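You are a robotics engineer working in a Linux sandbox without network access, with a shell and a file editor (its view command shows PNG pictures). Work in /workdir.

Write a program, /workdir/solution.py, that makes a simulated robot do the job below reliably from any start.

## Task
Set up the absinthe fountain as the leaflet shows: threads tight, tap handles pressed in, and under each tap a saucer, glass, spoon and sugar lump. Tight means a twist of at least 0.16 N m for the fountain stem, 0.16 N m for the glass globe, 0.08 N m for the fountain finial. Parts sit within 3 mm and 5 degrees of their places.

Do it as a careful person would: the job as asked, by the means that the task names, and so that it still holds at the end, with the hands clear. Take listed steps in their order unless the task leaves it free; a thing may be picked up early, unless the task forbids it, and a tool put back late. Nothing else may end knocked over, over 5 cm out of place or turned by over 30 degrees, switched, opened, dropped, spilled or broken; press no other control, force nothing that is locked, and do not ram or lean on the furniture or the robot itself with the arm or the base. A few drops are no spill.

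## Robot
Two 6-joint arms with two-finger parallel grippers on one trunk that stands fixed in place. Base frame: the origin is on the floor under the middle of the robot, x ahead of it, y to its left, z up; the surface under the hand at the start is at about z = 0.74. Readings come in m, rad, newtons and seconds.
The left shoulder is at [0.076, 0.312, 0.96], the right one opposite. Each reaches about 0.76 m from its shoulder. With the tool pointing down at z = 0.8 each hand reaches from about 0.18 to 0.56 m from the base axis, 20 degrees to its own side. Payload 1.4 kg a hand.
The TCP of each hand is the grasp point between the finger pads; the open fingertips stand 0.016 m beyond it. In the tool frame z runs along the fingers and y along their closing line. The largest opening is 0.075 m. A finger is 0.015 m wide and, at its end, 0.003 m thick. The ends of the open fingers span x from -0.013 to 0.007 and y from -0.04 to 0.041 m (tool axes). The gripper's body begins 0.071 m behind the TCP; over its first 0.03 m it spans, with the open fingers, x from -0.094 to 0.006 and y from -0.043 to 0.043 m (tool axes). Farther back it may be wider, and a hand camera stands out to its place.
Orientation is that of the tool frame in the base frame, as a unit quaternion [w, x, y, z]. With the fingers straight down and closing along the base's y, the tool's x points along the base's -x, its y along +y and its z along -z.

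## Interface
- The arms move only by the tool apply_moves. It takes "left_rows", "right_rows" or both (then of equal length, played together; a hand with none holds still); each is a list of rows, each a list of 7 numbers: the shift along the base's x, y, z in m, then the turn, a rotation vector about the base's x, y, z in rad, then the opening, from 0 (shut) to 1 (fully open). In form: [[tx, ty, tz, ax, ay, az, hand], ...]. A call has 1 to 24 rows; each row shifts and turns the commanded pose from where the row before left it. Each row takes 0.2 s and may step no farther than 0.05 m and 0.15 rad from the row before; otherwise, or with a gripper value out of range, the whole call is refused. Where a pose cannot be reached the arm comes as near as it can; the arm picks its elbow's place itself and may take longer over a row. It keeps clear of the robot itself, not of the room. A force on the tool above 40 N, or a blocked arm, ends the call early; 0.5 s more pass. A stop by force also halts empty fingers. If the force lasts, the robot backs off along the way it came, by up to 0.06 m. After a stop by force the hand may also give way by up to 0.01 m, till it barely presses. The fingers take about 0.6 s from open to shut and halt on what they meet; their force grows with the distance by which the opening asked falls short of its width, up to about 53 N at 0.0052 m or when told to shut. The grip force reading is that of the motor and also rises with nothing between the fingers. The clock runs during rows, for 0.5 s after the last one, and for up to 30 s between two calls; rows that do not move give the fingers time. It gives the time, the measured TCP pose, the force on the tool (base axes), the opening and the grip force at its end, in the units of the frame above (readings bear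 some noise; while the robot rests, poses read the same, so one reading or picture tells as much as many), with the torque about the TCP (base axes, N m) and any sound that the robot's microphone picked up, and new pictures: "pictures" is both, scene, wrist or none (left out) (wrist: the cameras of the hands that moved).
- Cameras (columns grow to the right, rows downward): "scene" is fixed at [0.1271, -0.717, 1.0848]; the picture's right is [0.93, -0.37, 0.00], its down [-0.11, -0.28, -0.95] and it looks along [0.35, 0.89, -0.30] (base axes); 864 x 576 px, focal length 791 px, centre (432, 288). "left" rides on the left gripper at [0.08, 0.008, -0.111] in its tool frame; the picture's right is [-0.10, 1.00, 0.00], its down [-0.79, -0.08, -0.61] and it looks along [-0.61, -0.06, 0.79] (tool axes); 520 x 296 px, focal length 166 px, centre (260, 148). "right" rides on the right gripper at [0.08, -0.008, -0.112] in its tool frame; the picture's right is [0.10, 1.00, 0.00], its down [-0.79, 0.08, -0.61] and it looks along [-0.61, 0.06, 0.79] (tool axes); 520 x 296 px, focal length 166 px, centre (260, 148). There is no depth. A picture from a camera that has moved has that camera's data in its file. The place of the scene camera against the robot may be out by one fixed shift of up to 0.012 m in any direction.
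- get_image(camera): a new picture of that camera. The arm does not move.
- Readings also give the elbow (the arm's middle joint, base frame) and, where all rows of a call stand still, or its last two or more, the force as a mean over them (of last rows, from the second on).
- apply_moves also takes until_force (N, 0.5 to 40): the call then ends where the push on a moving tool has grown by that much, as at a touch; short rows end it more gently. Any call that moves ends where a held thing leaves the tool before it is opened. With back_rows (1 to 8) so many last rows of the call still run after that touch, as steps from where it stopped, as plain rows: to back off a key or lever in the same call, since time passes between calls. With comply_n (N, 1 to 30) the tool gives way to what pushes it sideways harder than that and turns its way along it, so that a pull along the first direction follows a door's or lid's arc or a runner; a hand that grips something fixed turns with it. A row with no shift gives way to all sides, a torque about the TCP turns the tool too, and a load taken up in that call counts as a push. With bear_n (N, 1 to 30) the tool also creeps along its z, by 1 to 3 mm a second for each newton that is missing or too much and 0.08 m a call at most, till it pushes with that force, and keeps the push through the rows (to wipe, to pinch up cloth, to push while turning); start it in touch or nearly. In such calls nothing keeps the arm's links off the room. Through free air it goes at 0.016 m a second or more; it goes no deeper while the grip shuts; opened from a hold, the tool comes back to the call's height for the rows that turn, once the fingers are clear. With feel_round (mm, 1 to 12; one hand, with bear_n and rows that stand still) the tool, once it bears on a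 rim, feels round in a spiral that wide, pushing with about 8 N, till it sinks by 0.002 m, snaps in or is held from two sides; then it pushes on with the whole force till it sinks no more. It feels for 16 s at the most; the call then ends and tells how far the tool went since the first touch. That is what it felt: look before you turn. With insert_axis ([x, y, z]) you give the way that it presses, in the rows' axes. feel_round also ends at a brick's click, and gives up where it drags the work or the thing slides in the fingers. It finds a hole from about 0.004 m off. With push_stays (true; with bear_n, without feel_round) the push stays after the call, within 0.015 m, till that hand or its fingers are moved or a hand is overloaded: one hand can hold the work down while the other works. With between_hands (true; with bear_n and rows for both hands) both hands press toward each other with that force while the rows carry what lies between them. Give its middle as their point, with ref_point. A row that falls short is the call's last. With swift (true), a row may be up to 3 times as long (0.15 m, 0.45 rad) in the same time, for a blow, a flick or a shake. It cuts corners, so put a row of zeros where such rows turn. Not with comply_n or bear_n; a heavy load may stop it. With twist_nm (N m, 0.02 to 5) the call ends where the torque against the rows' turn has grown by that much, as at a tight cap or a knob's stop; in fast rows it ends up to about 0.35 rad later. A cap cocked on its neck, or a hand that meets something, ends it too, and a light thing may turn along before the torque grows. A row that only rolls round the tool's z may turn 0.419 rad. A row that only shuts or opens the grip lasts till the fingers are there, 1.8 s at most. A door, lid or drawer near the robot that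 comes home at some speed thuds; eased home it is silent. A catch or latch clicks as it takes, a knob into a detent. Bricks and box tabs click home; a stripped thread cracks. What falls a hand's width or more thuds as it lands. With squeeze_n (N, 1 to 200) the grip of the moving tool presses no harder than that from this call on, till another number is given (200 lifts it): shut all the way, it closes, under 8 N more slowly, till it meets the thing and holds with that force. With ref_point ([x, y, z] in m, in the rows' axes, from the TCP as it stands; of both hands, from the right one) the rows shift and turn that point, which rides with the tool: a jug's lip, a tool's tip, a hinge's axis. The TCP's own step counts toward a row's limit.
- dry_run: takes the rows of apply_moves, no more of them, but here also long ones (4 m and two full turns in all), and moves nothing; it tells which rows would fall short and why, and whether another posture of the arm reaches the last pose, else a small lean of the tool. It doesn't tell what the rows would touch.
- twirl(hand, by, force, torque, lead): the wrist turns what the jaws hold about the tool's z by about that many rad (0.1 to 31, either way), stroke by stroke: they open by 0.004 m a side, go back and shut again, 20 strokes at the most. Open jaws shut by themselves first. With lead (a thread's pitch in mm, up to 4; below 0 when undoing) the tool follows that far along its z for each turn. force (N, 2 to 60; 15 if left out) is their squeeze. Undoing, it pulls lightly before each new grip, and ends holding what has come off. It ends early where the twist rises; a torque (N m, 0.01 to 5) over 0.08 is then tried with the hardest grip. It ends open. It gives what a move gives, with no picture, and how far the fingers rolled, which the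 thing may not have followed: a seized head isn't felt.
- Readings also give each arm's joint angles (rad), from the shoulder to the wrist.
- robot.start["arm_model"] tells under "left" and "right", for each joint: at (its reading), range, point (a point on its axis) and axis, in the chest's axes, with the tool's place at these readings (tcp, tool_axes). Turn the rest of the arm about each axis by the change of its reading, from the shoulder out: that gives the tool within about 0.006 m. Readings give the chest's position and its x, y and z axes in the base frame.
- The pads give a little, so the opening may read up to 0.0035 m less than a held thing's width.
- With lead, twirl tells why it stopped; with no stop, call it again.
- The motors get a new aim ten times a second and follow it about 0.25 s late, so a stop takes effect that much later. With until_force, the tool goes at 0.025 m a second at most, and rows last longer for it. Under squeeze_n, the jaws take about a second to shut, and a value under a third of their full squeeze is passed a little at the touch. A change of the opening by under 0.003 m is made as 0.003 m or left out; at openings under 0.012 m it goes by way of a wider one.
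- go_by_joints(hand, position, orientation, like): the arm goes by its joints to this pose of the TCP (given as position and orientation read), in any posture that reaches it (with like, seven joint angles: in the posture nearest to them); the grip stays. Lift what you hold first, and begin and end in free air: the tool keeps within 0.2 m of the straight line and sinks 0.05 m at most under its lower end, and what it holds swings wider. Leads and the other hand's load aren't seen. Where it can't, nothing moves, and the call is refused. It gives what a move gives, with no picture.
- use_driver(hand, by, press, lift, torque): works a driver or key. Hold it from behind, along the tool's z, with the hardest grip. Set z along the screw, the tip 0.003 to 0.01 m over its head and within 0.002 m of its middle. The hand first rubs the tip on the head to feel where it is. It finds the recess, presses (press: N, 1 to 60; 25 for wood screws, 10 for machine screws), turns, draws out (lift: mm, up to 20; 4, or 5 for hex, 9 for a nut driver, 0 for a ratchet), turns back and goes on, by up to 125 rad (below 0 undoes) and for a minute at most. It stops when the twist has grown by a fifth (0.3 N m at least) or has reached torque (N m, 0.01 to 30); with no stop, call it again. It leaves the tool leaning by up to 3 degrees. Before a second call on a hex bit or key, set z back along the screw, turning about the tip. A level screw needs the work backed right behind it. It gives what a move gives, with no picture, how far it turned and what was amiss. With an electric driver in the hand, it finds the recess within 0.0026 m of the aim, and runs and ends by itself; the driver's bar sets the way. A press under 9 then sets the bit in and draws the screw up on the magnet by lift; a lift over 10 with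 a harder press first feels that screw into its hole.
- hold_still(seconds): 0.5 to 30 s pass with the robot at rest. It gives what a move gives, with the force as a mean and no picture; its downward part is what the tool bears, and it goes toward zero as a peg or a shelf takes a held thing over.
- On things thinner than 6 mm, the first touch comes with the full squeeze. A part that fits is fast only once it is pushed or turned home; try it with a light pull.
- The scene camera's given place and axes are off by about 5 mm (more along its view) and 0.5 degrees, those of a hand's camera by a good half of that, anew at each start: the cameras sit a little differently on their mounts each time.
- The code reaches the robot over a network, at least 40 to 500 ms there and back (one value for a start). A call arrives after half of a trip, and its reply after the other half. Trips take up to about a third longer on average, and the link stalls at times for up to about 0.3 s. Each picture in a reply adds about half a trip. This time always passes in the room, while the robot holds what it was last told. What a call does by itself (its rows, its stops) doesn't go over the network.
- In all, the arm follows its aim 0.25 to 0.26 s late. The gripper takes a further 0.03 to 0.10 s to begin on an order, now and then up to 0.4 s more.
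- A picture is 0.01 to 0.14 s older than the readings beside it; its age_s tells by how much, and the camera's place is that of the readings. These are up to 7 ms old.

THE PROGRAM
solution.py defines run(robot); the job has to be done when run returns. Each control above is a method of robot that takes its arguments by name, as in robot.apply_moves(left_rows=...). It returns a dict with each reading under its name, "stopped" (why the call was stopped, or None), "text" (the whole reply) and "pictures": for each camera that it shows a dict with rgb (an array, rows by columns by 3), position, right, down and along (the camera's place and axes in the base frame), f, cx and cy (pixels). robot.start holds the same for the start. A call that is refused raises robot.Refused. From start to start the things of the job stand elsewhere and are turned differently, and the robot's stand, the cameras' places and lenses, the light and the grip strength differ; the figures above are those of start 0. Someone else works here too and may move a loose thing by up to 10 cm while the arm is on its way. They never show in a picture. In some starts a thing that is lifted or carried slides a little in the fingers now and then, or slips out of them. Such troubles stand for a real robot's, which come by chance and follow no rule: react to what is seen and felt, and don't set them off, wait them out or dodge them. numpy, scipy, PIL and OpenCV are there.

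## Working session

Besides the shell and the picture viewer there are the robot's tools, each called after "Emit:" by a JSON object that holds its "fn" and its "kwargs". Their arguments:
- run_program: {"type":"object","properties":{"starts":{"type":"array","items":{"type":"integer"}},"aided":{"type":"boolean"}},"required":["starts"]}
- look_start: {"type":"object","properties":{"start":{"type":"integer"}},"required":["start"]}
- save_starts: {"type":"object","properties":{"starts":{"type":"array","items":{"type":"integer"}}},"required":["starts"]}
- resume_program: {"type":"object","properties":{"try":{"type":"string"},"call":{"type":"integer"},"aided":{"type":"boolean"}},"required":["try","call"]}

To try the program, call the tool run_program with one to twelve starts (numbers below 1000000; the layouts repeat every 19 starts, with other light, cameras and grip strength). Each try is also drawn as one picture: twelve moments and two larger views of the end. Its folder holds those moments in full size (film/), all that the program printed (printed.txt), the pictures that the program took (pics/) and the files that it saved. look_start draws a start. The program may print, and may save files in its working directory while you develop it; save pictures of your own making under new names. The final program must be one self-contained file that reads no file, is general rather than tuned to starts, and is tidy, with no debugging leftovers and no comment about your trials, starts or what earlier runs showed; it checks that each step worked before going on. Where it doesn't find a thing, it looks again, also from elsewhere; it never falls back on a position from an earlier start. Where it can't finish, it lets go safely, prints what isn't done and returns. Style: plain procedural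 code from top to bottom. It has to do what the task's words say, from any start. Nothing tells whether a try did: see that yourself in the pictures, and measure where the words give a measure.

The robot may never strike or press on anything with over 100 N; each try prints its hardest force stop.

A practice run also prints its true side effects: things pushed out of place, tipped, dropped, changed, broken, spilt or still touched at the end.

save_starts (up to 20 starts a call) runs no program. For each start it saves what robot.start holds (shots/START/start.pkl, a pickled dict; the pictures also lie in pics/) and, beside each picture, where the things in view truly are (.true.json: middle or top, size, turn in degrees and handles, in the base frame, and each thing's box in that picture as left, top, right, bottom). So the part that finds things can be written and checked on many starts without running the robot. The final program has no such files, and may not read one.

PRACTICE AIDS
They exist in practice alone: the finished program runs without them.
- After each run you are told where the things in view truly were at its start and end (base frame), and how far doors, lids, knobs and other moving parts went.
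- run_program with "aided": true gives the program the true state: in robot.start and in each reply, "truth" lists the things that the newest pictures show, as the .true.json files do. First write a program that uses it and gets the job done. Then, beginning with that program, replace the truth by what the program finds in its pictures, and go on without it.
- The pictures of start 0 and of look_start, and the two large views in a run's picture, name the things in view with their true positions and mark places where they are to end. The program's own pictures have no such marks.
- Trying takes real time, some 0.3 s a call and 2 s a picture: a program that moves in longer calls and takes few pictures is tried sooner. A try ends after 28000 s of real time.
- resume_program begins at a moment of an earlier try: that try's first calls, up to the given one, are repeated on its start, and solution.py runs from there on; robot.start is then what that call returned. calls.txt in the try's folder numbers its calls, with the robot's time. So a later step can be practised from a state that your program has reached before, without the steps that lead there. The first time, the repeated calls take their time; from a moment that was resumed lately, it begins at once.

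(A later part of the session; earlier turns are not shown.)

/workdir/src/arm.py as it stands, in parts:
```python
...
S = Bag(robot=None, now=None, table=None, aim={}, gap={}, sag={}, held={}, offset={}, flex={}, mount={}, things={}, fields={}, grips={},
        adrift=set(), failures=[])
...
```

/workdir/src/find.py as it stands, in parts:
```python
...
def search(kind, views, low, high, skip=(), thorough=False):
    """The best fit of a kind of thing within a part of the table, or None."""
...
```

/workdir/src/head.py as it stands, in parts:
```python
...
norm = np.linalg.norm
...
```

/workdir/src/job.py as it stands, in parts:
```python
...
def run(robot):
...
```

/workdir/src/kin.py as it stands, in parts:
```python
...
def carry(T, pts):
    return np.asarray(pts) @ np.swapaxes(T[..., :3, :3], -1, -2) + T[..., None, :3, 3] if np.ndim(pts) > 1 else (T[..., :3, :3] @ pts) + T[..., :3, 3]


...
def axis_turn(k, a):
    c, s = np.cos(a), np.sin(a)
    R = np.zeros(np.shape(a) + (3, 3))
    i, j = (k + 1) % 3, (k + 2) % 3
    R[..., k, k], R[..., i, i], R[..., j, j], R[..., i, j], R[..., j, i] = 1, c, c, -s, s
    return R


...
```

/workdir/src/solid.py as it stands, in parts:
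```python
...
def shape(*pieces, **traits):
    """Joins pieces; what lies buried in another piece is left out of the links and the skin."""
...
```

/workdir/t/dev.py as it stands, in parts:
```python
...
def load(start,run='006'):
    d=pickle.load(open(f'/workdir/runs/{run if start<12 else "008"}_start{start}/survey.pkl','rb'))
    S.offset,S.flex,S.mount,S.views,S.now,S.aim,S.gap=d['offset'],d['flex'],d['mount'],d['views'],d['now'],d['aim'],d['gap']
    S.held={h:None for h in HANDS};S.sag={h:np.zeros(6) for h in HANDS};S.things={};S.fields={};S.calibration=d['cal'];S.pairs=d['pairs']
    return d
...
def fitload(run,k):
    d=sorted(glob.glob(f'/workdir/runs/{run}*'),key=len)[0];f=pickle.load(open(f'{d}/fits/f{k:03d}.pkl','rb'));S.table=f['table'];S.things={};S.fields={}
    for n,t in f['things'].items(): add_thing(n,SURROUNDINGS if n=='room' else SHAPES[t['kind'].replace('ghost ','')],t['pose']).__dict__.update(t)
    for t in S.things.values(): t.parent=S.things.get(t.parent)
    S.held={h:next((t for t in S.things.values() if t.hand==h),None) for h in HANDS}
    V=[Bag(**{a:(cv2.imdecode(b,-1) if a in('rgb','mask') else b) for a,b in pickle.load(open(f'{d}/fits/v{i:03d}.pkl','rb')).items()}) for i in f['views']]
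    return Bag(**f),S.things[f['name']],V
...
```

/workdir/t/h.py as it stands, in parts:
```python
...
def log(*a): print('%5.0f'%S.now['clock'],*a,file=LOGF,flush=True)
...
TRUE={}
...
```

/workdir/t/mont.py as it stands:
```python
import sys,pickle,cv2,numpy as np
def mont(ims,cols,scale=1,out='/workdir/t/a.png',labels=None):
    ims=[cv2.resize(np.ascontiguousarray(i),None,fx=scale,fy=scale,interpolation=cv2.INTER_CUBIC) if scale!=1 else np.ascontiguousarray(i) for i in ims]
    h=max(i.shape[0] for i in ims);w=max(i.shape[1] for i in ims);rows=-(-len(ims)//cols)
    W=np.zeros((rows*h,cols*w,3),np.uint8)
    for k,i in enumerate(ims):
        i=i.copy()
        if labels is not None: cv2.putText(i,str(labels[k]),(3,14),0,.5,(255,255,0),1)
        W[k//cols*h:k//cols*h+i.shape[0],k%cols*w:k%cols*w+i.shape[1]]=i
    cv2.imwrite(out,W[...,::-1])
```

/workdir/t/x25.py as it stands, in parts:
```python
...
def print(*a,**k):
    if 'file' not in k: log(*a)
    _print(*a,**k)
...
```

Emit:
{"fn": "run_program", "kwargs": {"starts": [21,23,25,27,29,30,31], "aided": true}}

```text
start 21: the program ran to its end; ended at 4419 s after 2593 calls; force stops 0; side effects: none; picture: runs/040_start21/film.png
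truly, at the start (base frame, m): marble plinth middle [0.384, 0.313, 0.756], turned 89.0 degrees; tap bar middle [0.265, 0.303, 0.777], turned -96.0 degrees; rubber washer middle [0.27, 0.568, 0.757], turned -106.0 degrees; ice guard middle [0.469, -0.048, 0.796], turned -29.0 degrees; fountain lid middle [0.529, -0.15, 0.758], turned -60.0 degrees; bistro saucer middle [0.29, 0.831, 0.75], turned -85.0 degrees; absinthe glass middle [0.614, 0.667, 0.802], turned 5.0 degrees; absinthe spoon middle [0.405, 0.665, 0.753], turned -178.0 degrees; sugar lump middle [0.307, -0.164, 0.752], turned -109.0 degrees; bistro saucer middle [0.481, 0.818, 0.75], turned -101.0 degrees; absinthe glass middle [0.602, 0.807, 0.802], turned -65.0 degrees; absinthe spoon middle [0.408, 0.585, 0.753], turned -178.0 degrees; sugar lump middle [0.305, -0.198, 0.752], turned -79.0 degrees; fountain stem middle [0.571, 0.59, 0.76], turned -96.0 degrees; glass globe middle [0.636, 0.047, 0.797], turned -7.0 degrees; fountain finial middle [0.415, -0.141, 0.751], turned -52.0 degrees
truly, at the end (base frame, m): marble plinth middle [0.384, 0.313, 0.756], turned 89.0 degrees; tap bar middle [0.383, 0.312, 0.975], turned -93.0 degrees; fountain lid middle [0.383, 0.314, 1.142], turned -147.0 degrees; bistro saucer middle [0.381, 0.195, 0.765], turned -174.0 degrees; absinthe glass middle [0.38, 0.196, 0.822], turned 54.0 degrees; absinthe spoon middle [0.352, 0.433, 0.886], turned 180.0 degrees; sugar lump middle [0.384, 0.431, 0.895], turned 91.0 degrees; bistro saucer middle [0.384, 0.432, 0.765], turned 174.0 degrees; absinthe glass middle [0.382, 0.433, 0.822], turned -147.0 degrees; absinthe spoon middle [0.348, 0.198, 0.886], turned 178.0 degrees; sugar lump middle [0.379, 0.194, 0.895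], turned -1.0 degrees; fountain stem middle [0.384, 0.313, 0.88], turned -126.0 degrees; glass globe middle [0.384, 0.313, 1.061], turned 14.0 degrees; tap handle middle [0.378, 0.227, 0.996], turned 87.0 degrees; tap handle middle [0.388, 0.398, 0.996], turned 88.0 degrees; service coupe middle [0.3, -0.45, 0.799], turned -90.0 degrees
The fountain is set up.

start 23: the program ran to its end; ended at 1200 s after 718 calls; force stops 0; side effects: none; picture: runs/040_start23/film.png
truly, at the start (base frame, m): marble plinth middle [0.45, 0.18, 0.756], turned -90.0 degrees; tap bar middle [0.341, 0.241, 0.777], turned -85.0 degrees; rubber washer middle [0.315, 0.44, 0.757], turned -53.0 degrees; ice guard middle [0.432, -0.213, 0.796], turned 78.0 degrees; fountain lid middle [0.464, -0.113, 0.758], turned -109.0 degrees; bistro saucer middle [0.341, 0.671, 0.75], turned -97.0 degrees; absinthe glass middle [0.608, 0.469, 0.802], turned -120.0 degrees; absinthe spoon middle [0.455, 0.553, 0.753], turned -178.0 degrees; sugar lump middle [0.307, -0.285, 0.752], turned -108.0 degrees; bistro saucer middle [0.498, 0.706, 0.75], turned -65.0 degrees; absinthe glass middle [0.628, 0.684, 0.802], turned 86.0 degrees; absinthe spoon middle [0.458, 0.473, 0.753], turned -178.0 degrees; sugar lump middle [0.305, -0.319, 0.752], turned -78.0 degrees; fountain stem middle [0.628, 0.45, 0.76], turned -100.0 degrees; glass globe middle [0.654, -0.164, 0.797], turned 143.0 degrees; fountain finial middle [0.435, -0.026, 0.751], turned -153.0 degrees
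truly, at the end (base frame, m): marble plinth middle [0.45, 0.18, 0.756], turned -90.0 degrees; tap bar middle [0.45, 0.179, 0.975], turned -102.0 degrees; rubber washer middle [0.315, 0.44, 0.757], turned -53.0 degrees; ice guard middle [0.432, -0.213, 0.796], turned 78.0 degrees; fountain lid middle [0.464, -0.113, 0.758], turned -109.0 degrees; bistro saucer middle [0.341, 0.671, 0.75], turned -97.0 degrees; absinthe glass middle [0.458, 0.62, 0.802], turned -106.0 degrees; absinthe spoon middle [0.455, 0.553, 0.753], turned -178.0 degrees; sugar lump middle [0.307, -0.285, 0.752], turned -108.0 degrees; absinthe glass middle [0.628, 0.684, 0.802], turned 86.0 degrees; absinthe spoon middle [0.458, 0.473, 0.753], turned -178.0 degrees; sugar lump middle [0.305, -0.319, 0.752], turned -78.0 degrees; fountain stem middle [0.45, 0.18, 0.88], turned 131.0 degrees; glass globe middle [0.654, -0.164, 0.797], turned 143.0 degrees; fountain finial middle [0.435, -0.026, 0.751], turned -153.0 degrees; tap handle middle [0.444, -0.408, 0.748], turned 23.0 degrees
Stopped: the bar cannot be found.
Not done: bar, washer, globe, handle 1, handle 2, guard, finial, lid, saucer 1, saucer 2, glass 1, glass 2, spoon 1, spoon 2, sugar 1, sugar 2.

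start 25: the program ran to its end; ended at 3316 s after 2057 calls; force stops 0; side effects: none; picture: runs/040_start25/film.png
truly, at the start (base frame, m): marble plinth middle [0.428, 0.261, 0.756], turned -89.0 degrees; tap bar middle [0.32, 0.272, 0.777], turned -88.0 degrees; rubber washer middle [0.312, 0.476, 0.757], turned -101.0 degrees; ice guard middle [0.485, -0.05, 0.796], turned 23.0 degrees; fountain lid middle [0.489, -0.145, 0.758], turned -9.0 degrees; bistro saucer middle [0.302, 0.702, 0.75], turned 97.0 degrees; absinthe glass middle [0.59, 0.603, 0.802], turned 105.0 degrees; absinthe spoon middle [0.447, 0.585, 0.753], turned 178.0 degrees; sugar lump middle [0.323, -0.24, 0.752], turned -80.0 degrees; bistro saucer middle [0.49, 0.738, 0.75], turned -104.0 degrees; absinthe glass middle [0.643, 0.713, 0.802], turned 162.0 degrees; absinthe spoon middle [0.444, 0.505, 0.753], turned 178.0 degrees; sugar lump middle [0.338, -0.27, 0.752], turned -50.0 degrees; fountain stem middle [0.633, 0.492, 0.86], turned -97.0 degrees; glass globe middle [0.607, -0.061, 0.81], turned -87.0 degrees; fountain finial middle [0.556, -0.268, 0.751], turned 1.0 degrees
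truly, at the end (base frame, m): marble plinth middle [0.427, 0.261, 0.756], turned -89.0 degrees; tap bar middle [0.428, 0.261, 0.975], turned -89.0 degrees; rubber washer middle [0.427, 0.261, 0.99], turned -139.0 degrees; fountain lid middle [0.428, 0.261, 1.142], turned 10.0 degrees; bistro saucer middle [0.427, 0.143, 0.765], turned 54.0 degrees; absinthe glass middle [0.427, 0.143, 0.822], turned 100.0 degrees; absinthe spoon middle [0.396, 0.144, 0.886], turned -180.0 degrees; sugar lump middle [0.424, 0.379, 0.895], turned -88.0 degrees; bistro saucer middle [0.425, 0.378, 0.765], turned -143.0 degrees; absinthe glass middle [0.423, 0.379, 0.822], turned 84.0 degrees; absinthe spoon middle [0.392, 0.377, 0.886], turned -179.0 degrees; sugar lump middle [0.427, 0.145, 0.895], turned 90.0 degrees; fountain stem middle [0.427, 0.261, 0.88], turned -146.0 degrees; glass globe middle [0.427, 0.261, 1.061], turned -88.0 degrees; fountain finial middle [0.428, 0.261, 1.168], turned 139.0 degrees; tap handle middle [0.427, 0.347, 0.996], turned 90.0 degrees
The fountain is set up.

start 27: the program ran to its end; ended at 4062 s after 2141 calls; force stops 0; side effects: none; picture: runs/040_start27/film.png
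truly, at the start (base frame, m): marble plinth middle [0.433, 0.307, 0.756], turned -93.0 degrees; tap bar middle [0.317, 0.251, 0.777], turned -91.0 degrees; rubber washer middle [0.308, 0.455, 0.757], turned -95.0 degrees; ice guard middle [0.601, -0.223, 0.796], turned -130.0 degrees; fountain lid middle [0.418, -0.005, 0.758], turned -23.0 degrees; bistro saucer middle [0.339, 0.783, 0.75], turned -159.0 degrees; absinthe glass middle [0.586, 0.697, 0.802], turned -91.0 degrees; absinthe spoon middle [0.439, 0.642, 0.753], turned -178.0 degrees; sugar lump middle [0.389, -0.139, 0.752], turned -77.0 degrees; bistro saucer middle [0.479, 0.772, 0.75], turned -89.0 degrees; absinthe glass middle [0.617, 0.788, 0.802], turned -1.0 degrees; absinthe spoon middle [0.441, 0.562, 0.753], turned -178.0 degrees; sugar lump middle [0.405, -0.169, 0.752], turned -47.0 degrees; fountain stem middle [0.654, 0.538, 0.76], turned -114.0 degrees; glass globe middle [0.633, -0.005, 0.81], turned -93.0 degrees; fountain finial middle [0.529, -0.046, 0.751], turned -145.0 degrees
truly, at the end (base frame, m): marble plinth middle [0.432, 0.307, 0.756], turned -93.0 degrees; tap bar middle [0.432, 0.306, 0.975], turned -91.0 degrees; rubber washer middle [0.432, 0.307, 0.99], turned -127.0 degrees; fountain lid middle [0.431, 0.307, 1.142], turned -33.0 degrees; bistro saucer middle [0.439, 0.425, 0.765], turned 118.0 degrees; absinthe glass middle [0.424, 0.19, 0.822], turned -154.0 degrees; absinthe spoon middle [0.407, 0.426, 0.886], turned 177.0 degrees; bistro saucer middle [0.425, 0.19, 0.765], turned -173.0 degrees; absinthe glass middle [0.438, 0.425, 0.822], turned -59.0 degrees; absinthe spoon middle [0.391, 0.191, 0.886], turned 177.0 degrees; sugar lump middle [0.439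, 0.425, 0.895], turned -94.0 degrees; fountain stem middle [0.432, 0.307, 0.88], turned 151.0 degrees; glass globe middle [0.432, 0.307, 1.061], turned -83.0 degrees; fountain finial middle [0.431, 0.307, 1.168], turned -159.0 degrees; tap handle middle [0.43, 0.22, 0.996], turned 85.0 degrees; tap handle middle [0.434, 0.392, 0.996], turned 89.0 degrees
The fountain is set up.

start 29: the program ran to its end; ended at 3998 s after 2297 calls; force stops 0; side effects: none; picture: runs/040_start29/film.png
truly, at the start (base frame, m): marble plinth middle [0.444, 0.271, 0.756], turned -93.0 degrees; tap bar middle [0.304, 0.215, 0.777], turned -81.0 degrees; rubber washer middle [0.306, 0.407, 0.757], turned -93.0 degrees; ice guard middle [0.579, -0.04, 0.796], turned -151.0 degrees; fountain lid middle [0.531, -0.264, 0.758], turned 89.0 degrees; bistro saucer middle [0.289, 0.728, 0.75], turned -149.0 degrees; absinthe glass middle [0.618, 0.584, 0.802], turned -95.0 degrees; absinthe spoon middle [0.437, 0.597, 0.753], turned 178.0 degrees; sugar lump middle [0.335, -0.271, 0.752], turned -132.0 degrees; bistro saucer middle [0.46, 0.71, 0.75], turned -80.0 degrees; absinthe glass middle [0.638, 0.707, 0.802], turned 4.0 degrees; absinthe spoon middle [0.434, 0.517, 0.753], turned 178.0 degrees; sugar lump middle [0.32, -0.301, 0.752], turned -102.0 degrees; fountain stem middle [0.632, 0.477, 0.76], turned -124.0 degrees; glass globe middle [0.674, -0.231, 0.797], turned -157.0 degrees; fountain finial middle [0.467, -0.06, 0.751], turned -74.0 degrees
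truly, at the end (base frame, m): marble plinth middle [0.444, 0.271, 0.756], turned -93.0 degrees; tap bar middle [0.444, 0.271, 0.975], turned -94.0 degrees; bistro saucer middle [0.438, 0.153, 0.765], turned 132.0 degrees; absinthe glass middle [0.436, 0.154, 0.822], turned -72.0 degrees; absinthe spoon middle [0.405, 0.157, 0.886], turned 177.0 degrees; sugar lump middle [0.335, -0.271, 0.752], turned -132.0 degrees; bistro saucer middle [0.45, 0.389, 0.765], turned -164.0 degrees; absinthe glass middle [0.45, 0.388, 0.822], turned -46.0 degrees; absinthe spoon middle [0.418, 0.388, 0.886], turned 177.0 degrees; sugar lump middle [0.435, 0.154, 0.895], turned 88.0 degrees; fountain stem middle [0.444, 0.271, 0.88], turned 128.0 degrees; glass globe middle [0.444, 0.271, 1.061], turned -92.0 degrees; tap handle middle [0.438, 0.185, 0.996], turned 87.0 degrees; tap handle middle [0.45, 0.356, 0.996], turned 85.0 degrees; service coupe middle [0.35, -0.55, 0.799], turned -90.0 degrees; washer holder middle [0.306, 0.407, 0.751], turned -93.0 degrees
Stopped: no grip is within reach.
Not done: sugar 1, sugar 2.

start 30: the program ran to its end; ended at 942 s after 585 calls; force stops 0; side effects: none; picture: runs/040_start30/film.png
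truly, at the start (base frame, m): marble plinth middle [0.49, 0.243, 0.756], turned -93.0 degrees; tap bar middle [0.362, 0.273, 0.777], turned -89.0 degrees; rubber washer middle [0.367, 0.46, 0.757], turned -84.0 degrees; ice guard middle [0.535, -0.237, 0.796], turned -62.0 degrees; fountain lid middle [0.514, -0.111, 0.758], turned -9.0 degrees; bistro saucer middle [0.392, 0.762, 0.75], turned -178.0 degrees; absinthe glass middle [0.699, 0.625, 0.802], turned 16.0 degrees; absinthe spoon middle [0.481, 0.589, 0.753], turned -173.0 degrees; sugar lump middle [0.399, -0.267, 0.752], turned -111.0 degrees; bistro saucer middle [0.547, 0.727, 0.75], turned -100.0 degrees; absinthe glass middle [0.683, 0.747, 0.802], turned 125.0 degrees; absinthe spoon middle [0.49, 0.51, 0.753], turned -173.0 degrees; sugar lump middle [0.395, -0.301, 0.752], turned -81.0 degrees; fountain stem middle [0.666, 0.485, 0.76], turned -67.0 degrees; glass globe middle [0.668, -0.154, 0.797], turned 123.0 degrees; fountain finial middle [0.361, 0.067, 0.751], turned 95.0 degrees
truly, at the end (base frame, m): marble plinth middle [0.491, 0.243, 0.756], turned -93.0 degrees; tap bar middle [0.49, 0.242, 0.975], turned -93.0 degrees; rubber washer middle [0.49, 0.242, 0.99], turned -117.0 degrees; ice guard middle [0.534, -0.236, 0.796], turned -62.0 degrees; fountain lid middle [0.514, -0.111, 0.758], turned -9.0 degrees; bistro saucer middle [0.392, 0.762, 0.75], turned -178.0 degrees; absinthe glass middle [0.699, 0.625, 0.802], turned 16.0 degrees; absinthe spoon middle [0.481, 0.589, 0.753], turned -173.0 degrees; sugar lump middle [0.399, -0.267, 0.752], turned -111.0 degrees; bistro saucer middle [0.547, 0.727, 0.75], turned -100.0 degrees; absinthe glass middle [0.683, 0.747, 0.802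], turned 125.0 degrees; absinthe spoon middle [0.49, 0.51, 0.753], turned -173.0 degrees; sugar lump middle [0.395, -0.301, 0.752], turned -81.0 degrees; fountain stem middle [0.491, 0.243, 0.88], turned -141.0 degrees; glass globe middle [0.715, -0.136, 0.795], turned 128.0 degrees; fountain finial middle [0.361, 0.067, 0.751], turned 95.0 degrees
Stopped: there is no spot to put the globe down.
Not done: globe, handle 1, handle 2, guard, finial, lid, saucer 1, saucer 2, glass 1, glass 2, spoon 1, spoon 2, sugar 1, sugar 2.

start 31: the program ran to its end; ended at 3328 s after 1792 calls; force stops 0; side effects: none; picture: runs/040_start31/film.png
truly, at the start (base frame, m): marble plinth middle [0.443, 0.315, 0.756], turned -95.0 degrees; tap bar middle [0.307, 0.236, 0.777], turned -85.0 degrees; rubber washer middle [0.316, 0.542, 0.757], turned -76.0 degrees; ice guard middle [0.477, 0.018, 0.796], turned -60.0 degrees; fountain lid middle [0.529, -0.241, 0.758], turned 3.0 degrees; bistro saucer middle [0.328, 0.778, 0.75], turned -99.0 degrees; absinthe glass middle [0.623, 0.646, 0.802], turned -74.0 degrees; absinthe spoon middle [0.445, 0.644, 0.753], turned -160.0 degrees; sugar lump middle [0.318, -0.15, 0.752], turned -110.0 degrees; bistro saucer middle [0.458, 0.781, 0.75], turned -93.0 degrees; absinthe glass middle [0.601, 0.778, 0.802], turned -36.0 degrees; absinthe spoon middle [0.473, 0.569, 0.753], turned -160.0 degrees; sugar lump middle [0.314, -0.184, 0.752], turned -80.0 degrees; fountain stem middle [0.581, 0.545, 0.76], turned -171.0 degrees; glass globe middle [0.599, -0.123, 0.797], turned 170.0 degrees; fountain finial middle [0.414, 0.02, 0.751], turned 82.0 degrees
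truly, at the end (base frame, m): marble plinth middle [0.442, 0.315, 0.756], turned -96.0 degrees; tap bar middle [0.443, 0.314, 0.975], turned -97.0 degrees; bistro saucer middle [0.431, 0.199, 0.765], turned -154.0 degrees; absinthe glass middle [0.43, 0.199, 0.822], turned -123.0 degrees; absinthe spoon middle [0.445, 0.644, 0.753], turned -160.0 degrees; sugar lump middle [0.318, -0.15, 0.752], turned -110.0 degrees; bistro saucer middle [0.454, 0.432, 0.765], turned -128.0 degrees; absinthe glass middle [0.452, 0.431, 0.822], turned -61.0 degrees; absinthe spoon middle [0.399, 0.203, 0.886], turned 175.0 degrees; sugar lump middle [0.314, -0.184, 0.752], turned -80.0 degrees; fountain stem middle [0.442, 0.315, 0.88], turned 156.0 degrees; glass globe middle [0.442, 0.315, 1.061], turned 165.0 degrees; tap handle middle [0.452, 0.4, 0.996], turned 85.0 degrees; service coupe middle [0.35, -0.5, 0.799], turned -90.0 degrees; washer holder middle [0.316, 0.541, 0.751], turned -76.0 degrees; gold jigger middle [0.325, -0.61, 0.786], turned -90.0 degrees
Stopped: the spoon 1 cannot be found.
Not done: spoon 1, spoon 2, sugar 1, sugar 2.
```

```bash
cd /workdir; python3 t/sum.py 040; cat t/f2.out | grep -v heights | grep -v "^start"; grep -h "^start" t/f2.out | awk '{m=999;for(i=4;i<=NF;i++) if($i+0<m) m=$i+0; printf "%s:%s ",$2,m}'
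```

```text
040_start21 ste> ste {374 stem did not go in} T bar was glo {1019 globe did not go in} T han1 han2> {1483 handle 2 is not where it was} f.50 han2> han2 gua fin T lid sau1 sau2 {2511 saucer 2 is not where it was} f.54 sau2 gla1 gla2 {2794 glass 2 could not be reached} f.45 gla2 {2934 glass 2 sits off its place} gla2 {3059 glass 2 sits off its place} gla2 {3168 glass 2 sits off its place} gla2 {3300 glass 2 sits off its place} gla2 {3404 glass 2 sits off its place} gla2 {3529 glass 2 sits off its place} gla2 spo1 spo2 sug1 {3820 a pose is out of left arm's reach} sug1> sug1 {3981 sugar 1 sits off its place} sug1 sug2> sug2 |4419 The fountain is set up. |4419 end cpu 270
040_start23 gla1> ste> {216 stem is not where it was} f.78 ste> {301 saucer 2 has been moved} f.30 ste T bar {850 bar did not go in} {917 bar is not where it was put} f.06 f.09 f.07 f.06 |1189 Stopped: the bar cannot be found. |1200 end cpu 161
040_start25 ste {209 stem moved in fingers} T bar was glo {756 globe moved in fingers} T han1 han2> han2 gua fin T lid sau1 sau2 {2222 saucer 2 was not between fingers} f.59 sau2 gla1 {2422 glass 1 sits off its place} gla1 gla2 spo1 spo2 sug1 sug2> sug2 {3046 sugar 2 sits off its place} sug2 |3316 The fountain is set up. |3316 end cpu 223
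040_start27 ste> aside {236 stem moved in fingers} aside ste aside {306 stem moved in fingers} aside {315 stem moved in fingers} aside {326 stem moved in fingers} aside <326 thud> {332 stem slipped out of fingers} f.97 ste {396 a pose is out of right arm's reach} aside ste T bar was glo {1031 globe moved in fingers} {1135 globe did not go in} T <left> han1> {1536 handle 1 is not where it was} f.47 han1 han2 {1652 no clear way for right arm} han2 {1652 no clear way for right arm} han2 {1652 no clear way for right arm} han2 gua {1920 guard sits off its place} {1920 no grip is within reach} gua {1984 guard moved in fingers} aside gua fin> fin T lid sau1 sau2 gla1 gla2 spo1 spo2 {3480 spoon 2 sits off its place} spo2 sug1 sug2> sug2 |4062 The fountain is set up. |4062 end cpu 339
040_start29 gla1> ste> {219 glass 2 has been moved} f.38 ste> {263 glass 2 has been moved} f.40 ste> {310 glass 2 has been moved} f.28 f.30 ste> {514 glass 2 has been moved} f.27 f.27 ste> aside {778 stem is not where it was} f.81 ste T bar was glo> glo {1408 lid has been moved} f.81 glo {1494 globe moved in fingers} T han1 han2> han2 gua {2215 guard sits off its place} gua {2263 a pose is out of left arm's reach} aside gua fin T lid sau1 sau2 gla1 {3229 glass 1 moved in fingers} f.44 gla2 {3475 glass 2 sits off its place} gla2 spo1 spo2 sug1> sug1 {3882 sugar 1 sits off its place} sug1 {3902 sugar 1 is not where it was} f.36 {3963 no grip is within reach}******* {3963 no grip is within reach} |3963 Stopped: no grip is within reach. |3998 end cpu 324
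040_start30 ste> ste {280 stem met something over its seat}* T bar was glo> {839 there is no spot to put globe down}******* {839 there is no spot to put globe down}** |839 Stopped: there is no spot to put the globe down. |942 end cpu 101
040_start31 ste> ste T bar was glo T han1 han2> han2 gua fin T lid sau1 sau2 gla1 gla2 {2633 glass 2 sits off its place} gla2 {2758 glass 2 sits off its place} gla2 spo1 {2995 spoon 1 is not where it was put} f.19 f.25 f.20 f.21 |3316 Stopped: the spoon 1 cannot be found. |3328 end cpu 189
   sugar 2      sup0.39 p0.77 sc0.49 err 31  0.5s [ -92. -489.   12.]
0:35 1:35 2:39 3:27 4:28 5:33 6:32 7:36 8:38 9:39 10:39 11:35 12:36 13:41 14:38 15:38 16:32 17:39 18:40 
```

```bash
cd /workdir; cat > t/L.sh <<'E'
#!/bin/bash
# L.sh run t0 t1 [width]
awk -v a=$2 -v b=$3 '$1>=a && $1<=b' /workdir/runs/$1/log.txt | grep -v "checkpoint\|stroke" | sed 's/  */ /g; s/\[ /[/g' | cut -c1-${4:-150}
E
chmod +x t/L.sh; t/L.sh 040_start23 770 930; echo; t/L.sh 040_start31 2920 2996
```

```text
 772 dab [0. 0. 0.] [1.8 2.8 -0. ] h 23.2 mouth 30.0 F[1.5 3.5 -0.5] M[0.01, -0.01, 0.0] gap 35.3 grip 32
 774 at 12.0 [1.4 3.2 12.3] F[2.7 4.5 -1.4] M[-0.04, 0.02, -0.03] gap 35.3 grip 33
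 775 at 0.0 [2. 4.2 3.6] F[-0.3 0.6 1. ] M[0.04, 0.02, 0.0] gap 35.3 grip 33
 778 dab [0. 0. 0.] [1.1 2.8 -0. ] h 3.8 mouth 3.6 F[1. 1.5 2. ] M[0.01, 0.01, 0.01] gap 35.3 grip 32
 789 dab [-0. 0.1 0. ] [0.9 0.7 -0. ] h 8.7 mouth 3.6 F[3.3 5.5 -3.2] M[0.04, 0.0, -0.01] gap 35.1 grip 32
 793 settle blocked [-1.1 -0.4 -6.2] [-9.3 -11.8 -14.2] F[3.6 4. -4.2] M[0.04, -0.03, 0.04] gap 35.1 grip 31
 796 dab [-0.8 0.3 0. ] [-0.2 1.2 0. ] h 18.1 mouth 3.6 F[4.4 5.9 -1.6] M[0.05, -0.05, -0.02] gap 35.1 grip 32
 800 settle blocked [-1. -1.1 -4.5] [-9.6 -12.8 -8.8] F[2.7 4. -2.6] M[0.04, 0.03, 0.03] gap 35.1 grip 31
 804 dab [-0.4 -0.6 0. ] [0.8 0.3 -0. ] h 25.9 mouth 3.6 F[3.6 5.5 -2.3] M[0.06, -0.03, 0.03] gap 35.1 grip 31
 807 settle blocked [-0.2 0.5 -5.1] [-0.6 -1.6 -11.6] F[-1.2 -2.4 -1.3] M[0.08, -0.01, 0.05] gap 35.1 grip 32
 810 dab [-0.5 -0.7 0. ] [-8. -9.7 0.1] h 44.1 mouth 3.6 F[1.1 0.7 0.2] M[-0.05, 0.01, -0.01] gap 35.1 grip 32
 829 dab [-0.5 -0.7 0. ] [0.4 0.1 -0. ] h 32.6 mouth 3.6 F[1.3 1.9 -0.5] M[0.03, 0.03, -0.01] gap 35.1 grip 31
 840 dab [-1.2 -0.6 0. ] [-0.1 1. 0. ] h 25.7 mouth 3.6 F[2.5 3.7 -2. ] M[0.0, -0.01, 0.02] gap 35.1 grip 31
 847 settle blocked [-1.5 -1.2 0.1] [-7.4 -9.3 -3.7] F[3.7 4.1 -2.4] M[-0.02, -0.01, 0.02] gap 35.1 grip 30
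 850 TROUBLE the bar did not go in
 859 [47] hold bar d[0.5 0.3 1. ] r[0.3 0.3 0.2] sup [13 44] [190 124]
 859 [48] align bar d[0.6 0.4 0.8] r[0.4 0.1 0.3] sup [13 47] [191 129]
 859 [50] align stem d[1.1 1. -0.1] r[0. 0.1 -0. ] sup [51 66] [148 127]
 866 [52] align bar d[0.4 0.1 0.5] r[0.4 -0.2 0.2] sup [14 47] [189 128]
 866 [54] align stem d[-0.1 0. 0.6] r[0. 0.1 -0. ] sup [50 64] [141 120]
 882 dab [0. 0. 0.] [0.8 2. -0. ] h 26.9 mouth 30.0 F[0.4 1.9 -1. ] M[-0.03, 0.03, -0.03] gap 35.1 grip 31
 884 at 12.0 [0.3 2.3 18.1] F[-0.4 -0.1 -0.3] M[-0.02, 0.04, 0.0] gap 35.1 grip 31
 885 dab [0. 0. 0.] [-0.3 1.2 0. ] h 14.4 mouth 18.1 F[0.3 0.6 -1.3] M[-0.03, 0.02, 0.0] gap 35.1 grip 31
 886 at 0.0 [-0.1 2.5 4.5] F[1. 1.4 -1.5] M[-0.05, 0.03, 0.01] gap 35.1 grip 31
 889 dab [0. 0. 0.] [-0.1 0.7 0. ] h 0.8 mouth 4.5 F[1. 0.9 -0.8] M[-0.05, 0.0, 0.02] gap 35.1 grip 31
 890 handed [-0. 0.6 1.1] F[0.8 1.1 1.4] M[0.04, 0.01, -0.02] gap 35.1 grip 31
 896 [56] inspect bar d[2.2 0.4 0.5] r[1.7 -0.1 -0.4] sup [12 27] [177 176]
 896 [58] inspect stem d[-0.3 -0. -0.9] r[0. -0. -0.] sup [50 69] [111 95]
 896 off [2.8 2.4 1.4] 1.7 deg
 917 [60] inspect bar d[-0.2 0.6 -1.4] r[3.4 -0.8 -3.8] sup [18 45 30 44 10] [184 166 189 196 130]
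 917 [62] inspect stem d[-0.4 1.3 -1.7] r[-0.1 -0.2 0. ] sup [50 69 51 63 28] [113 98 110 167 74]
 917 off [1. 0.9 0.2] 5.2 deg
 917 TRUE bar par [0. -1.] nom [0. -1.] z 219 yaw -12 tilt 0
 917 TROUBLE the bar is not where it was put

 2944 [294] hold spoon 1 d[-0.1 0.3 1. ] r[0.1 -0. -0.5] sup [40 47] [61 173]
 2944 [295] align spoon 1 d[0.2 -0. 0.8] r[0.2 0.3 -0.3] sup [40 47] [63 177]
 2944 [297] align glass 1 d[1. 0.8 0.6] r[-0. -0. -0.] sup [40 58] [166 47]
 2948 [299] align spoon 1 d[1.2 -0.2 2.1] r[-0.1 1.1 -0.1] sup [38 45] [61 188]
 2948 [301] align glass 1 d[-1.3 -0.3 1.6] r[-0. 0. -0.] sup [40 47] [163 28]
 2957 crept [1.2 -0.7 3.2] F[-0.5 0.9 0.3] M[-0.03, 0.01, -0.04] gap 9.9 grip 28
 2967 centred [0.9 0.4 1.6] F[2.4 -1. 0.1] M[0.03, -0.06, -0.01] gap 9.9 grip 28
 2967 landed [0.9 0.4 -0. ]
 2973 [303] inspect spoon 1 d[-0.1 0. -2.3] r[-1.9 0. 0.3] sup [41 42] [156 168]
 2973 [305] inspect glass 1 d[0.3 -0.5 -0.1] r[-0. 0.1 -0. ] sup [33 77] [169 14]
 2973 off [-0.4 0. -2.2] 1.9 deg
 2995 [307] inspect spoon 1 d[-0. -0.3 -1.7] r[-1. -0. 0.] sup [39 40 41 45 17] [152 173 295 236 257]
 2995 [309] inspect glass 1 d[-0.5 -1.2 -0.8] r[0.1 -0.1 0. ] sup [28 62 57 34 83] [159 16 88 189 61]
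 2995 off [0.9 0.7 -0.9] 1.1 deg
 2995 TRUE spoon 1 par [0.8 1.2] nom [1.1 2.6] z 130 yaw 1 tilt 0
 2995 TROUBLE the spoon 1 is not where it was put
```

```bash
cd /workdir; cat > t/tv.py <<'E'
import re,sys,glob,collections,numpy as np
np.set_printoptions(precision=1,suppress=True,linewidth=200)
out=collections.defaultdict(list)
for d in sorted(sum((glob.glob(f'/workdir/runs/{r}*') for r in sys.argv[1].split(',')),[])):
    offs=[]
    for l in open(d+'/log.txt'):
        m=re.search(r' off \[(.*?)\] ([\d.]+) deg',l)
        if m: offs.append(np.r_[[float(x) for x in m[1].split()],float(m[2])])
        m=re.search(r'^ *(\d+) +TRUE (\w+).*par \[(.*?)\] nom \[(.*?)\] z (\S+) yaw (\S+) tilt (\S+)',l)
        if m and offs:
            f=lambda s:np.array([float(x) for x in s.split()])
            out[m[2]].append((d[-2:],m[1],f(m[3]),f(m[4]),m[5],m[6],m[7],offs[0],offs[-1],len(offs)));offs=[]
for k,v in out.items():
    if len(sys.argv)>2 and k not in sys.argv[2].split(','): continue
    P=np.array([x[2] for x in v]);N=np.array([x[3] for x in v]);E=np.array([x[8][:2] for x in v])-P
    print(k,len(v),'|par|',np.percentile(np.linalg.norm(P,axis=1),[50,90,100]),'|nom|',np.percentile(np.linalg.norm(N,axis=1),[50,90,100]),'meas err',np.percentile(np.linalg.norm(E,axis=1),[50,90,100]),'mean par',P.mean(0))
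    if len(sys.argv)>2:
        for x in v: print('  ',x[0],x[1],'par',x[2],'nom',x[3],'z',x[4],'yaw',x[5],'tilt',x[6],'first',x[7],'last',x[8] if x[9]>1 else '')
E
python3 t/tv.py 040
```

```text
stem 7 |par| [0. 0. 0.] |nom| [0. 0. 0.] meas err [0.5 1.1 1.5] mean par [0. 0.]
bar 7 |par| [1.  1.2 1.4] |nom| [1.  1.2 1.4] meas err [0.8 1.4 2.1] mean par [-0.1 -0.6]
washer 6 |par| [0.5 1.2 1.4] |nom| [1.  1.2 1.4] meas err [0.5 1.3 1.7] mean par [-0.2  0.2]
globe 5 |par| [1.  1.2 1.4] |nom| [0. 0. 0.] meas err [1.3 3.  3.5] mean par [-0.6  0.6]
handle 6 |par| [ 87.9 298.4 424.6] |nom| [ 87.9 298.4 424.6] meas err [ 88.  298.4 424.5] mean par [  30.7 -119.3]
guard 7 |par| [2.2 3.1 3.2] |nom| [2.2 3.1 3.2] meas err [0.6 2.5 3.5] mean par [-1.  0.]
lid 5 |par| [1.  1.2 1.4] |nom| [1.  1.2 1.4] meas err [0.6 0.7 0.8] mean par [-0.2 -0.2]
saucer 16 |par| [1.1 2.2 2.3] |nom| [1.1 2.2 2.3] meas err [0.9 1.4 1.8] mean par [-0.6  0.3]
glass 26 |par| [1.4 3.2 4. ] |nom| [2.1 4.6 5.1] meas err [1.  2.2 3.2] mean par [-1.3  0.6]
spoon 16 |par| [1.3 1.9 2.6] |nom| [2.5 3.  3. ] meas err [1.  1.7 2.5] mean par [0.5 0.1]
sugar 15 |par| [1.4 2.7 3. ] |nom| [2.1 3.1 4.1] meas err [0.8 1.5 1.9] mean par [-0.2 -0.3]
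```

```bash
cd /workdir; python3 t/tv.py 040 glass,saucer | sed 's/  */ /g; s/\[ /[/g'; t/L.sh 040_start21 2880 3060 | grep -v "\] hold\|\] place"
```

```text
saucer 16 |par| [1.1 2.2 2.3] |nom| [1.1 2.2 2.3] meas err [0.9 1.4 1.8] mean par [-0.6 0.3]
 21 2485 par [-0.9 -0. ] nom [-0.9 -0. ] z 9 yaw 7 tilt 0 first [-0.5 0. -0.1 0.3] last 
 21 2611 par [-1.1 2. ] nom [-1.1 2. ] z 9 yaw -4 tilt 0 first [-0.2 1. -0.5 0.5] last 
 21 4252 par [-0.9 -0. ] nom [-0.9 -0. ] z 9 yaw 7 tilt 0 first [1.4 -0.8 -2.4 1.2] last [-0.7 0.1 -0.2 0.8]
 21 4354 par [-2.1 1. ] nom [-2.1 1. ] z 9 yaw -5 tilt 0 first [-1.6 0.2 -0.4 0.9] last 
 25 2181 par [-1.1 -0. ] nom [-1.1 -0. ] z 9 yaw -36 tilt 0 first [-0.9 -0. -0. 0.5] last 
 25 2315 par [0.1 -1. ] nom [0.1 -1. ] z 9 yaw 36 tilt 0 first [-0.8 -1.2 -0.3 0.5] last 
 25 3184 par [-2.1 -0. ] nom [-2.1 -0. ] z 9 yaw -37 tilt 0 first [-0.6 -1.2 -1.7 0.5] last [-1.9 0.9 -0.2 0.4]
 25 3237 par [0.1 -1. ] nom [0.1 -1. ] z 9 yaw 36 tilt 0 first [-1.9 -1.4 -0.6 0.6] last [-1.7 -1.4 -0. 0.4]
 27 2868 par [-0.8 1.8] nom [-0.8 1.8] z 9 yaw 10 tilt 0 first [-0.1 1.4 0. 0.2] last 
 27 2962 par [0.8 0.2] nom [0.8 0.2] z 9 yaw 31 tilt 0 first [0.4 1. 0.5 0.6] last 
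 27 3890 par [-0.8 0.8] nom [-0.8 0.8] z 9 yaw 10 tilt 0 first [-0.1 1.5 -1.9 1. ] last [0.1 1.7 -1.8 1. ]
 27 4024 par [0.8 0.2] nom [0.8 0.2] z 9 yaw 31 tilt 0 first [-0. 0.2 -0.4 0.1] last 
 29 3046 par [-0.8 -0.2] nom [-0.8 -0.2] z 9 yaw -45 tilt 0 first [-0.4 -0.8 -0.1 0.3] last 
 29 3166 par [-0.2 1.2] nom [-0.2 1.2] z 9 yaw 19 tilt 0 first [0.2 0.8 0.1 0.4] last 
 31 2264 par [0.3 1.4] nom [0.3 1.4] z 9 yaw 32 tilt 0 first [-0.1 1. 0.1 0.3] last 
 31 2368 par [-0.3 -1.4] nom [-0.3 -1.4] z 9 yaw -32 tilt 0 first [0.7 -0.4 0.2 0.9] last 
glass 26 |par| [1.4 3.2 4. ] |nom| [2.1 4.6 5.1] meas err [1. 2.2 3.2] mean par [-1.3 0.6]
 21 2751 par [-1. 1.] nom [-1.9 1. ] z 66 yaw -35 tilt 0 first [-0.2 1.4 1.3 0.6] last [-0.1 1. 1.2 0.7]
 21 2934 par [-2. 2.] nom [-3.1 3. ] z 66 yaw 16 tilt 0 first [-0.8 1.8 1.7 0.9] last [-2.2 1.6 1.8 0.2]
 21 3059 par [-3. 2.] nom [-4.1 3. ] z 66 yaw 25 tilt 0 first [-0.6 3.2 0.1 0.8] last [-2.4 1.8 0.9 0.4]
 21 3168 par [-1. 2.] nom [-3.1 3. ] z 66 yaw 25 tilt 0 first [0.3 3.6 1.1 0.8] last [-1.8 1.9 1.2 0.4]
 21 3300 par [-1. 2.] nom [-3.1 3. ] z 66 yaw 15 tilt 0 first [0. 3.4 1. 0.7] last [-1.3 3. 0.9 0.5]
 21 3404 par [-1. 2.] nom [-3.1 3. ] z 66 yaw 25 tilt 0 first [-1.2 2.2 1.3 0.7] last [-1.6 2.8 0.9 0.6]
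 21 3529 par [-1. 1.] nom [-3.1 2. ] z 66 yaw 24 tilt 0 first [1.4 3.9 1. 1.1] last [0.1 2.8 0.5 0.5]
 21 3642 par [-2. 1.] nom [-4.1 2. ] z 66 yaw 34 tilt 0 first [-0.9 2.9 1. 0.5] last [-1.7 1.2 1. 0.4]
 21 4280 par [-1. 1.] nom [-1.9 1. ] z 66 yaw -35 tilt 0 first [-1.3 1. 2.3 0.4] last [-0.9 2.2 3. 0.4]
 21 4377 par [-2. 1.] nom [-4.1 2. ] z 66 yaw 34 tilt 0 first [0.6 2.9 1.3 1.2] last [-0.9 -1. 1.5 1.2]
 25 2422 par [-4. 0.] nom [-5.1 -0. ] z 66 yaw -10 tilt 0 first [-2.4 -0.6 2.4 0.8] last [-3.8 -0.8 0.7 0.4]
 25 2540 par [0. 0.] nom [-2.1 -0. ] z 66 yaw 9 tilt 0 first [0.7 -0.5 1.3 0.8] last [0.8 -1.2 1.3 0.5]
 25 2665 par [-1. 1.] nom [-0.9 0. ] z 66 yaw -7 tilt 0 first [0.3 -0.1 1.1 0.2] last [-0.7 1.5 1.5 0.2]
 25 3184 par [0. 0.] nom [-2.1 -0. ] z 66 yaw 9 tilt 0 first [0.9 0.1 0.7 0.7] last 
 25 3260 par [-2. 1.] nom [-1.9 0. ] z 66 yaw -7 tilt 0 first [-1.2 2.7 0.6 0.9] last [-1.2 2.5 0.9 0.8]
 27 3106 par [-1. 0.] nom [-1.8 0.8] z 66 yaw 29 tilt 0 first [-0.4 1.1 1. 1.2] last [0. -0.5 0.8 1. ]
 27 3251 par [-1. 0.] nom [-0.2 0.2] z 66 yaw 34 tilt 0 first [1.4 1.6 0.5 1.6] last [-0.1 0.4 0.5 0.8]
 27 3934 par [-1. 0.] nom [-1.8 0.8] z 66 yaw 29 tilt 0 first [-2. -1.3 1.1 0.4] last [-1.4 -0.3 1.8 0.4]
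 27 4047 par [-1. 0.] nom [-0.2 0.2] z 66 yaw 34 tilt 0 first [0.9 -1.9 0.9 1.1] last [1.6 -1.9 1.2 1.4]
 29 3305 par [-1. 1.] nom [-1.8 0.8] z 66 yaw 21 tilt 0 first [-0.9 0.4 2.1 0.3] last [-1.3 1.7 1. 0.2]
 29 3475 par [-2. -2.] nom [-2.2 -0.8] z 66 yaw -37 tilt 0 first [0.3 -2.3 0.7 1.3] last [0.3 -2.3 1.3 1.2]
 29 3588 par [0. -1.] nom [-0.2 -0.8] z 66 yaw -43 tilt 0 first [0.8 -1.1 2. 0.5] last [1.6 -1.6 1.1 0.7]
 31 2497 par [-1. 0.] nom [0.3 1.4] z 66 yaw -27 tilt 0 first [-0.3 0.6 1.3 0.3] last [-0.1 -0.2 1.3 0.1]
 31 2633 par [-3. 2.] nom [-3.3 1.6] z 66 yaw 35 tilt 0 first [0.7 1.3 2.5 0.7] last [-1. 2.2 1.2 1. ]
 31 2758 par [1. -1.] nom [0.7 -1.4] z 66 yaw 35 tilt 0 first [-1. -1.3 -1. 1.2] last [2.3 -0.2 0.1 1.1]
 31 2888 par [-2. -1.] nom [-2.3 -1.4] z 66 yaw 35 tilt 0 first [-1.3 0. -0.7 0.2] last [-1.9 -0.2 0.1 0.3]
 2895 crept [6. -0.3 1.8] F[-0.1 0.1 0.1] M[-0.01, -0.07, -0.05] gap 61.6 grip 35
 2898 centred [1.2 -0.5 1. ] F[-0.8 -0.2 -3.1] M[-0.02, -0.09, -0.03] gap 61.6 grip 34
 2900 landed [0.1 1.5 0. ]
 2904 centred [0.9 -1. 0.9] F[-0.4 -0.3 -1.7] M[0.02, 0.04, -0.02] gap 61.6 grip 34
 2906 landed [0.3 0.9 -0. ]
 2907 handed [0.6 0.3 0.2] F[-0.1 -0.4 0.9] M[0.02, 0.0, 0.01] gap 61.6 grip 34
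 2914 [259] inspect glass 2 d[-0.8 2.2 1.7] r[1. -0. 0.] sup [61 37] [145 135]
 2914 [261] inspect saucer 2 d[0.1 -0.1 -0. ] r[0.1 0.1 0. ] sup [42 33] [132 99]
 2914 off [-0.8 1.8 1.7] 0.9 deg
 2934 [263] inspect glass 2 d[-1.8 1.8 2.2] r[0.2 0. 0. ] sup [63 31 21 32 34] [147 136 220 189 167]
 2934 [265] inspect saucer 2 d[0.4 -0.4 0.4] r[0.1 0.2 0. ] sup [41 30 30 34 35] [137 106 162 127 172]
 2934 off [-2.2 1.6 1.8] 0.2 deg
 2934 TRUE glass 2 par [-2. 2.] nom [-3.1 3. ] z 66 yaw 16 tilt 0
 2934 TROUBLE the glass 2 sits off its place
 2934 ===== glass 2 left c1.5 at [0. 0. 84.7] w61/75 p40/40 to [355.8 449. 758.4] final
 2969 shut, expected 60.9 F[-0.3 -0.5 0.3] M[0.0, 0.01, -0.02] gap 60.1 grip 36
 2985 [272] align glass 2 d[-0. -0.4 1.4] r[0.1 0.4 0.1] sup [29 68] [236 148]
 2985 [274] align saucer 2 d[-2.8 0.6 -0.4] r[0. 0. 0.] sup [29 36] [121 108]
 2996 [276] align glass 2 d[-0.8 -0. 1.1] r[-0. -0.1 -0. ] sup [27 57] [232 153]
 2996 [278] align saucer 2 d[0.1 -0.4 0. ] r[0.1 0. 0. ] sup [31 34] [128 97]
 3020 crept [3.4 -3.4 0.9] F[-0.4 2.3 1.8] M[0.11, 0.08, 0.01] gap 60.1 grip 36
 3025 centred [0.9 -0.8 1.8] F[0.3 0.2 -2.1] M[-0.01, -0.01, 0.0] gap 60.1 grip 35
 3026 landed [1.2 0.4 -0. ]
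 3029 centred [0.1 -0.9 1.4] F[0.8 1.4 -2.1] M[-0.01, -0.04, 0.03] gap 60.1 grip 35
 3030 landed [0.5 -0.7 -0. ]
 3032 handed [0.5 -0.7 1.5] F[0.3 -1.3 -0.4] M[-0.07, 0.0, -0.02] gap 60.1 grip 35
 3037 [280] inspect glass 2 d[-0.2 3.5 0.5] r[0.9 -0. 0. ] sup [36 58] [204 146]
 3037 [282] inspect saucer 2 d[0.5 -0.2 0.4] r[0. -0. 0.] sup [36 33] [167 102]
 3037 off [-0.6 3.2 0.1] 0.8 deg
 3059 [284] inspect glass 2 d[-1.3 2.1 2. ] r[-0. 0.5 0. ] sup [34 53 34 35 33] [235 154 156 195 190]
 3059 [286] inspect saucer 2 d[1.2 -0.1 1.1] r[0.1 0. 0. ] sup [36 32 38 40 33] [163 116 164 201 143]
 3059 off [-2.4 1.8 0.9] 0.4 deg
 3059 TRUE glass 2 par [-3. 2.] nom [-4.1 3. ] z 66 yaw 25 tilt 0
 3059 TROUBLE the glass 2 sits off its place
 3059 ===== glass 2 left c1.5 at [0. 0. 84.7] w61/75 p40/40 to [353.2 449.2 758. ] final
```

```bash
cd /workdir; cat > t/b15.py <<'E'
exec(open('/workdir/t/dev.py').read())
import re,collections
np.set_printoptions(precision=1,suppress=True,linewidth=200)
TN={'sugar':'lump'};out=collections.defaultdict(list)
for d in sorted(sum((glob.glob('runs/%s*'%r) for r in sys.argv[1].split(',')),[])):
    L=open(d+'/log.txt').read();C=pickle.load(open(d+'/calls.pkl','rb'));clock=0;TT=[]
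    for c in C:
        clock=c[3].get('clock',clock)
        if c[3].get('truth'): TT.append((clock,c[3]['truth']))
    lines=L.split('\n');al=None
    for i,l in enumerate(lines):
        m=re.search(r'^ *(\d+) +\[(\d+)\] align (\w+)',l)
        if m and m[3] in sys.argv[2].split(',') and 'align' in lines[i+1]: al=(int(m[1]),int(m[2]),int(re.search(r'\[(\d+)\]',lines[i+1])[1]),m[3])
        m=re.search(r'TRUE (\w+).*par \[(.*?)\]',l)
        if m and al and m[1]==al[3]:
            t,k,k2,kind=al;al=None;run=os.path.basename(d)
            f2,par,V=fitload(run,k2);f,th,V=fitload(run,k);P=V[0].tools[th.hand]@f.place
            near=[x for tt,T in TT if abs(tt-V[0].time)<1.5 for x in T]
            def tru(kind,p):
                c=[x for x in near if x['name'].split()[-1]==TN.get(kind,kind)]
                return min(c,key=lambda x:norm(np.array(x['centre'])-p)) if c else None
            a,b=tru(kind,carry(P,th.shape.centre)),tru(par.kind,carry(f2.place,par.shape.centre))
            if not a or not b: continue
            bel=(carry(P,th.shape.centre)-carry(f2.place,par.shape.centre))@S.table[:3,:3]@axis_turn(2,-np.arctan2(S.table[1,0],S.table[0,0]));true=np.array(a['centre'])-b['centre']
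            fin=np.array([float(x) for x in m[2].split()]);e=(true-bel)*1000;tilt=np.degrees(P[:3,2]@S.table[:3,:2]);T=V[0].tools[th.hand]
            out[kind].append(np.r_[e,fin-e[:2]]);print(run[-2:],t,kind,'vision err',e,'tilt bel',tilt,'true',a.get('tilt'),'final',fin,'landing',fin-e[:2],'tool',T[:3,2],len(V))
for k,v in out.items(): print(k,'mean',np.mean(v,0),'sd',np.std(v,0))
E
python3 t/b15.py 040 glass | sed 's/  */ /g; s/\[ /[/g'; python3 t/b15.py 040 saucer,guard | tail -2
```

```text
21 2683 glass vision err [0.1 0.5 -1.9] tilt bel [-0.9 -0.6] true 1 final [-1. 1.] landing [-1.1 0.5] tool [0.8 0.5 -0.3] 2
21 2871 glass vision err [-1.1 -0.4 -3. ] tilt bel [-0.3 0.8] true 1 final [-2. 2.] landing [-0.9 2.4] tool [0.8 -0.4 -0.4] 2
21 2996 glass vision err [-1.2 0.5 -1.6] tilt bel [-0.3 0.3] true 1 final [-3. 2.] landing [-1.8 1.5] tool [0.4 -0.6 -0.6] 2
21 3108 glass vision err [-0.1 1.3 -2.9] tilt bel [-0.9 0.3] true 0 final [-1. 2.] landing [-0.9 0.7] tool [0.4 -0.6 -0.6] 2
21 3233 glass vision err [-0.9 1. -3.1] tilt bel [-0.7 0.4] true 1 final [-1. 2.] landing [-0.1 1. ] tool [0.4 -0.6 -0.6] 2
21 3357 glass vision err [-1.1 0.9 -3.3] tilt bel [-0.7 -0.2] true 1 final [-1. 2.] landing [0.1 1.1] tool [0.4 -0.6 -0.7] 2
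21 3460 glass vision err [0.5 0.1 -2.7] tilt bel [-0.5 -0.2] true 1 final [-1. 1.] landing [-1.5 0.9] tool [0.4 -0.7 -0.6] 2
21 3588 glass vision err [-0.5 -0.2 -2.4] tilt bel [-0.3 -0. ] true 0 final [-2. 1.] landing [-1.5 1.2] tool [0.4 -0.6 -0.7] 2
21 2458 saucer vision err [-7.  -0.3  1. ] tilt bel [-1.6  0.4] true 1 final [-0.9 -0. ] landing [6.1 0.3] tool [ 0.7  0.4 -0.6] 2
21 2585 saucer vision err [5.3 1.2 1.8] tilt bel [-0.5  0.7] true 1 final [-1.1  2. ] landing [-6.4  0.8] tool [ 0.3 -0.7 -0.6] 2Traceback (most recent call last):
  File "/workdir/t/b15.py", line 17, in <module>
    f2,par,V=fitload(run,k2);f,th,V=fitload(run,k);P=V[0].tools[th.hand]@f.place
                                                     ~~~~~~~~~~^^^^^^^^^
KeyError: None
Traceback (most recent call last):
  File "/workdir/t/b15.py", line 17, in <module>
    f2,par,V=fitload(run,k2);f,th,V=fitload(run,k);P=V[0].tools[th.hand]@f.place
                                                     ~~~~~~~~~~^^^^^^^^^
KeyError: None
```

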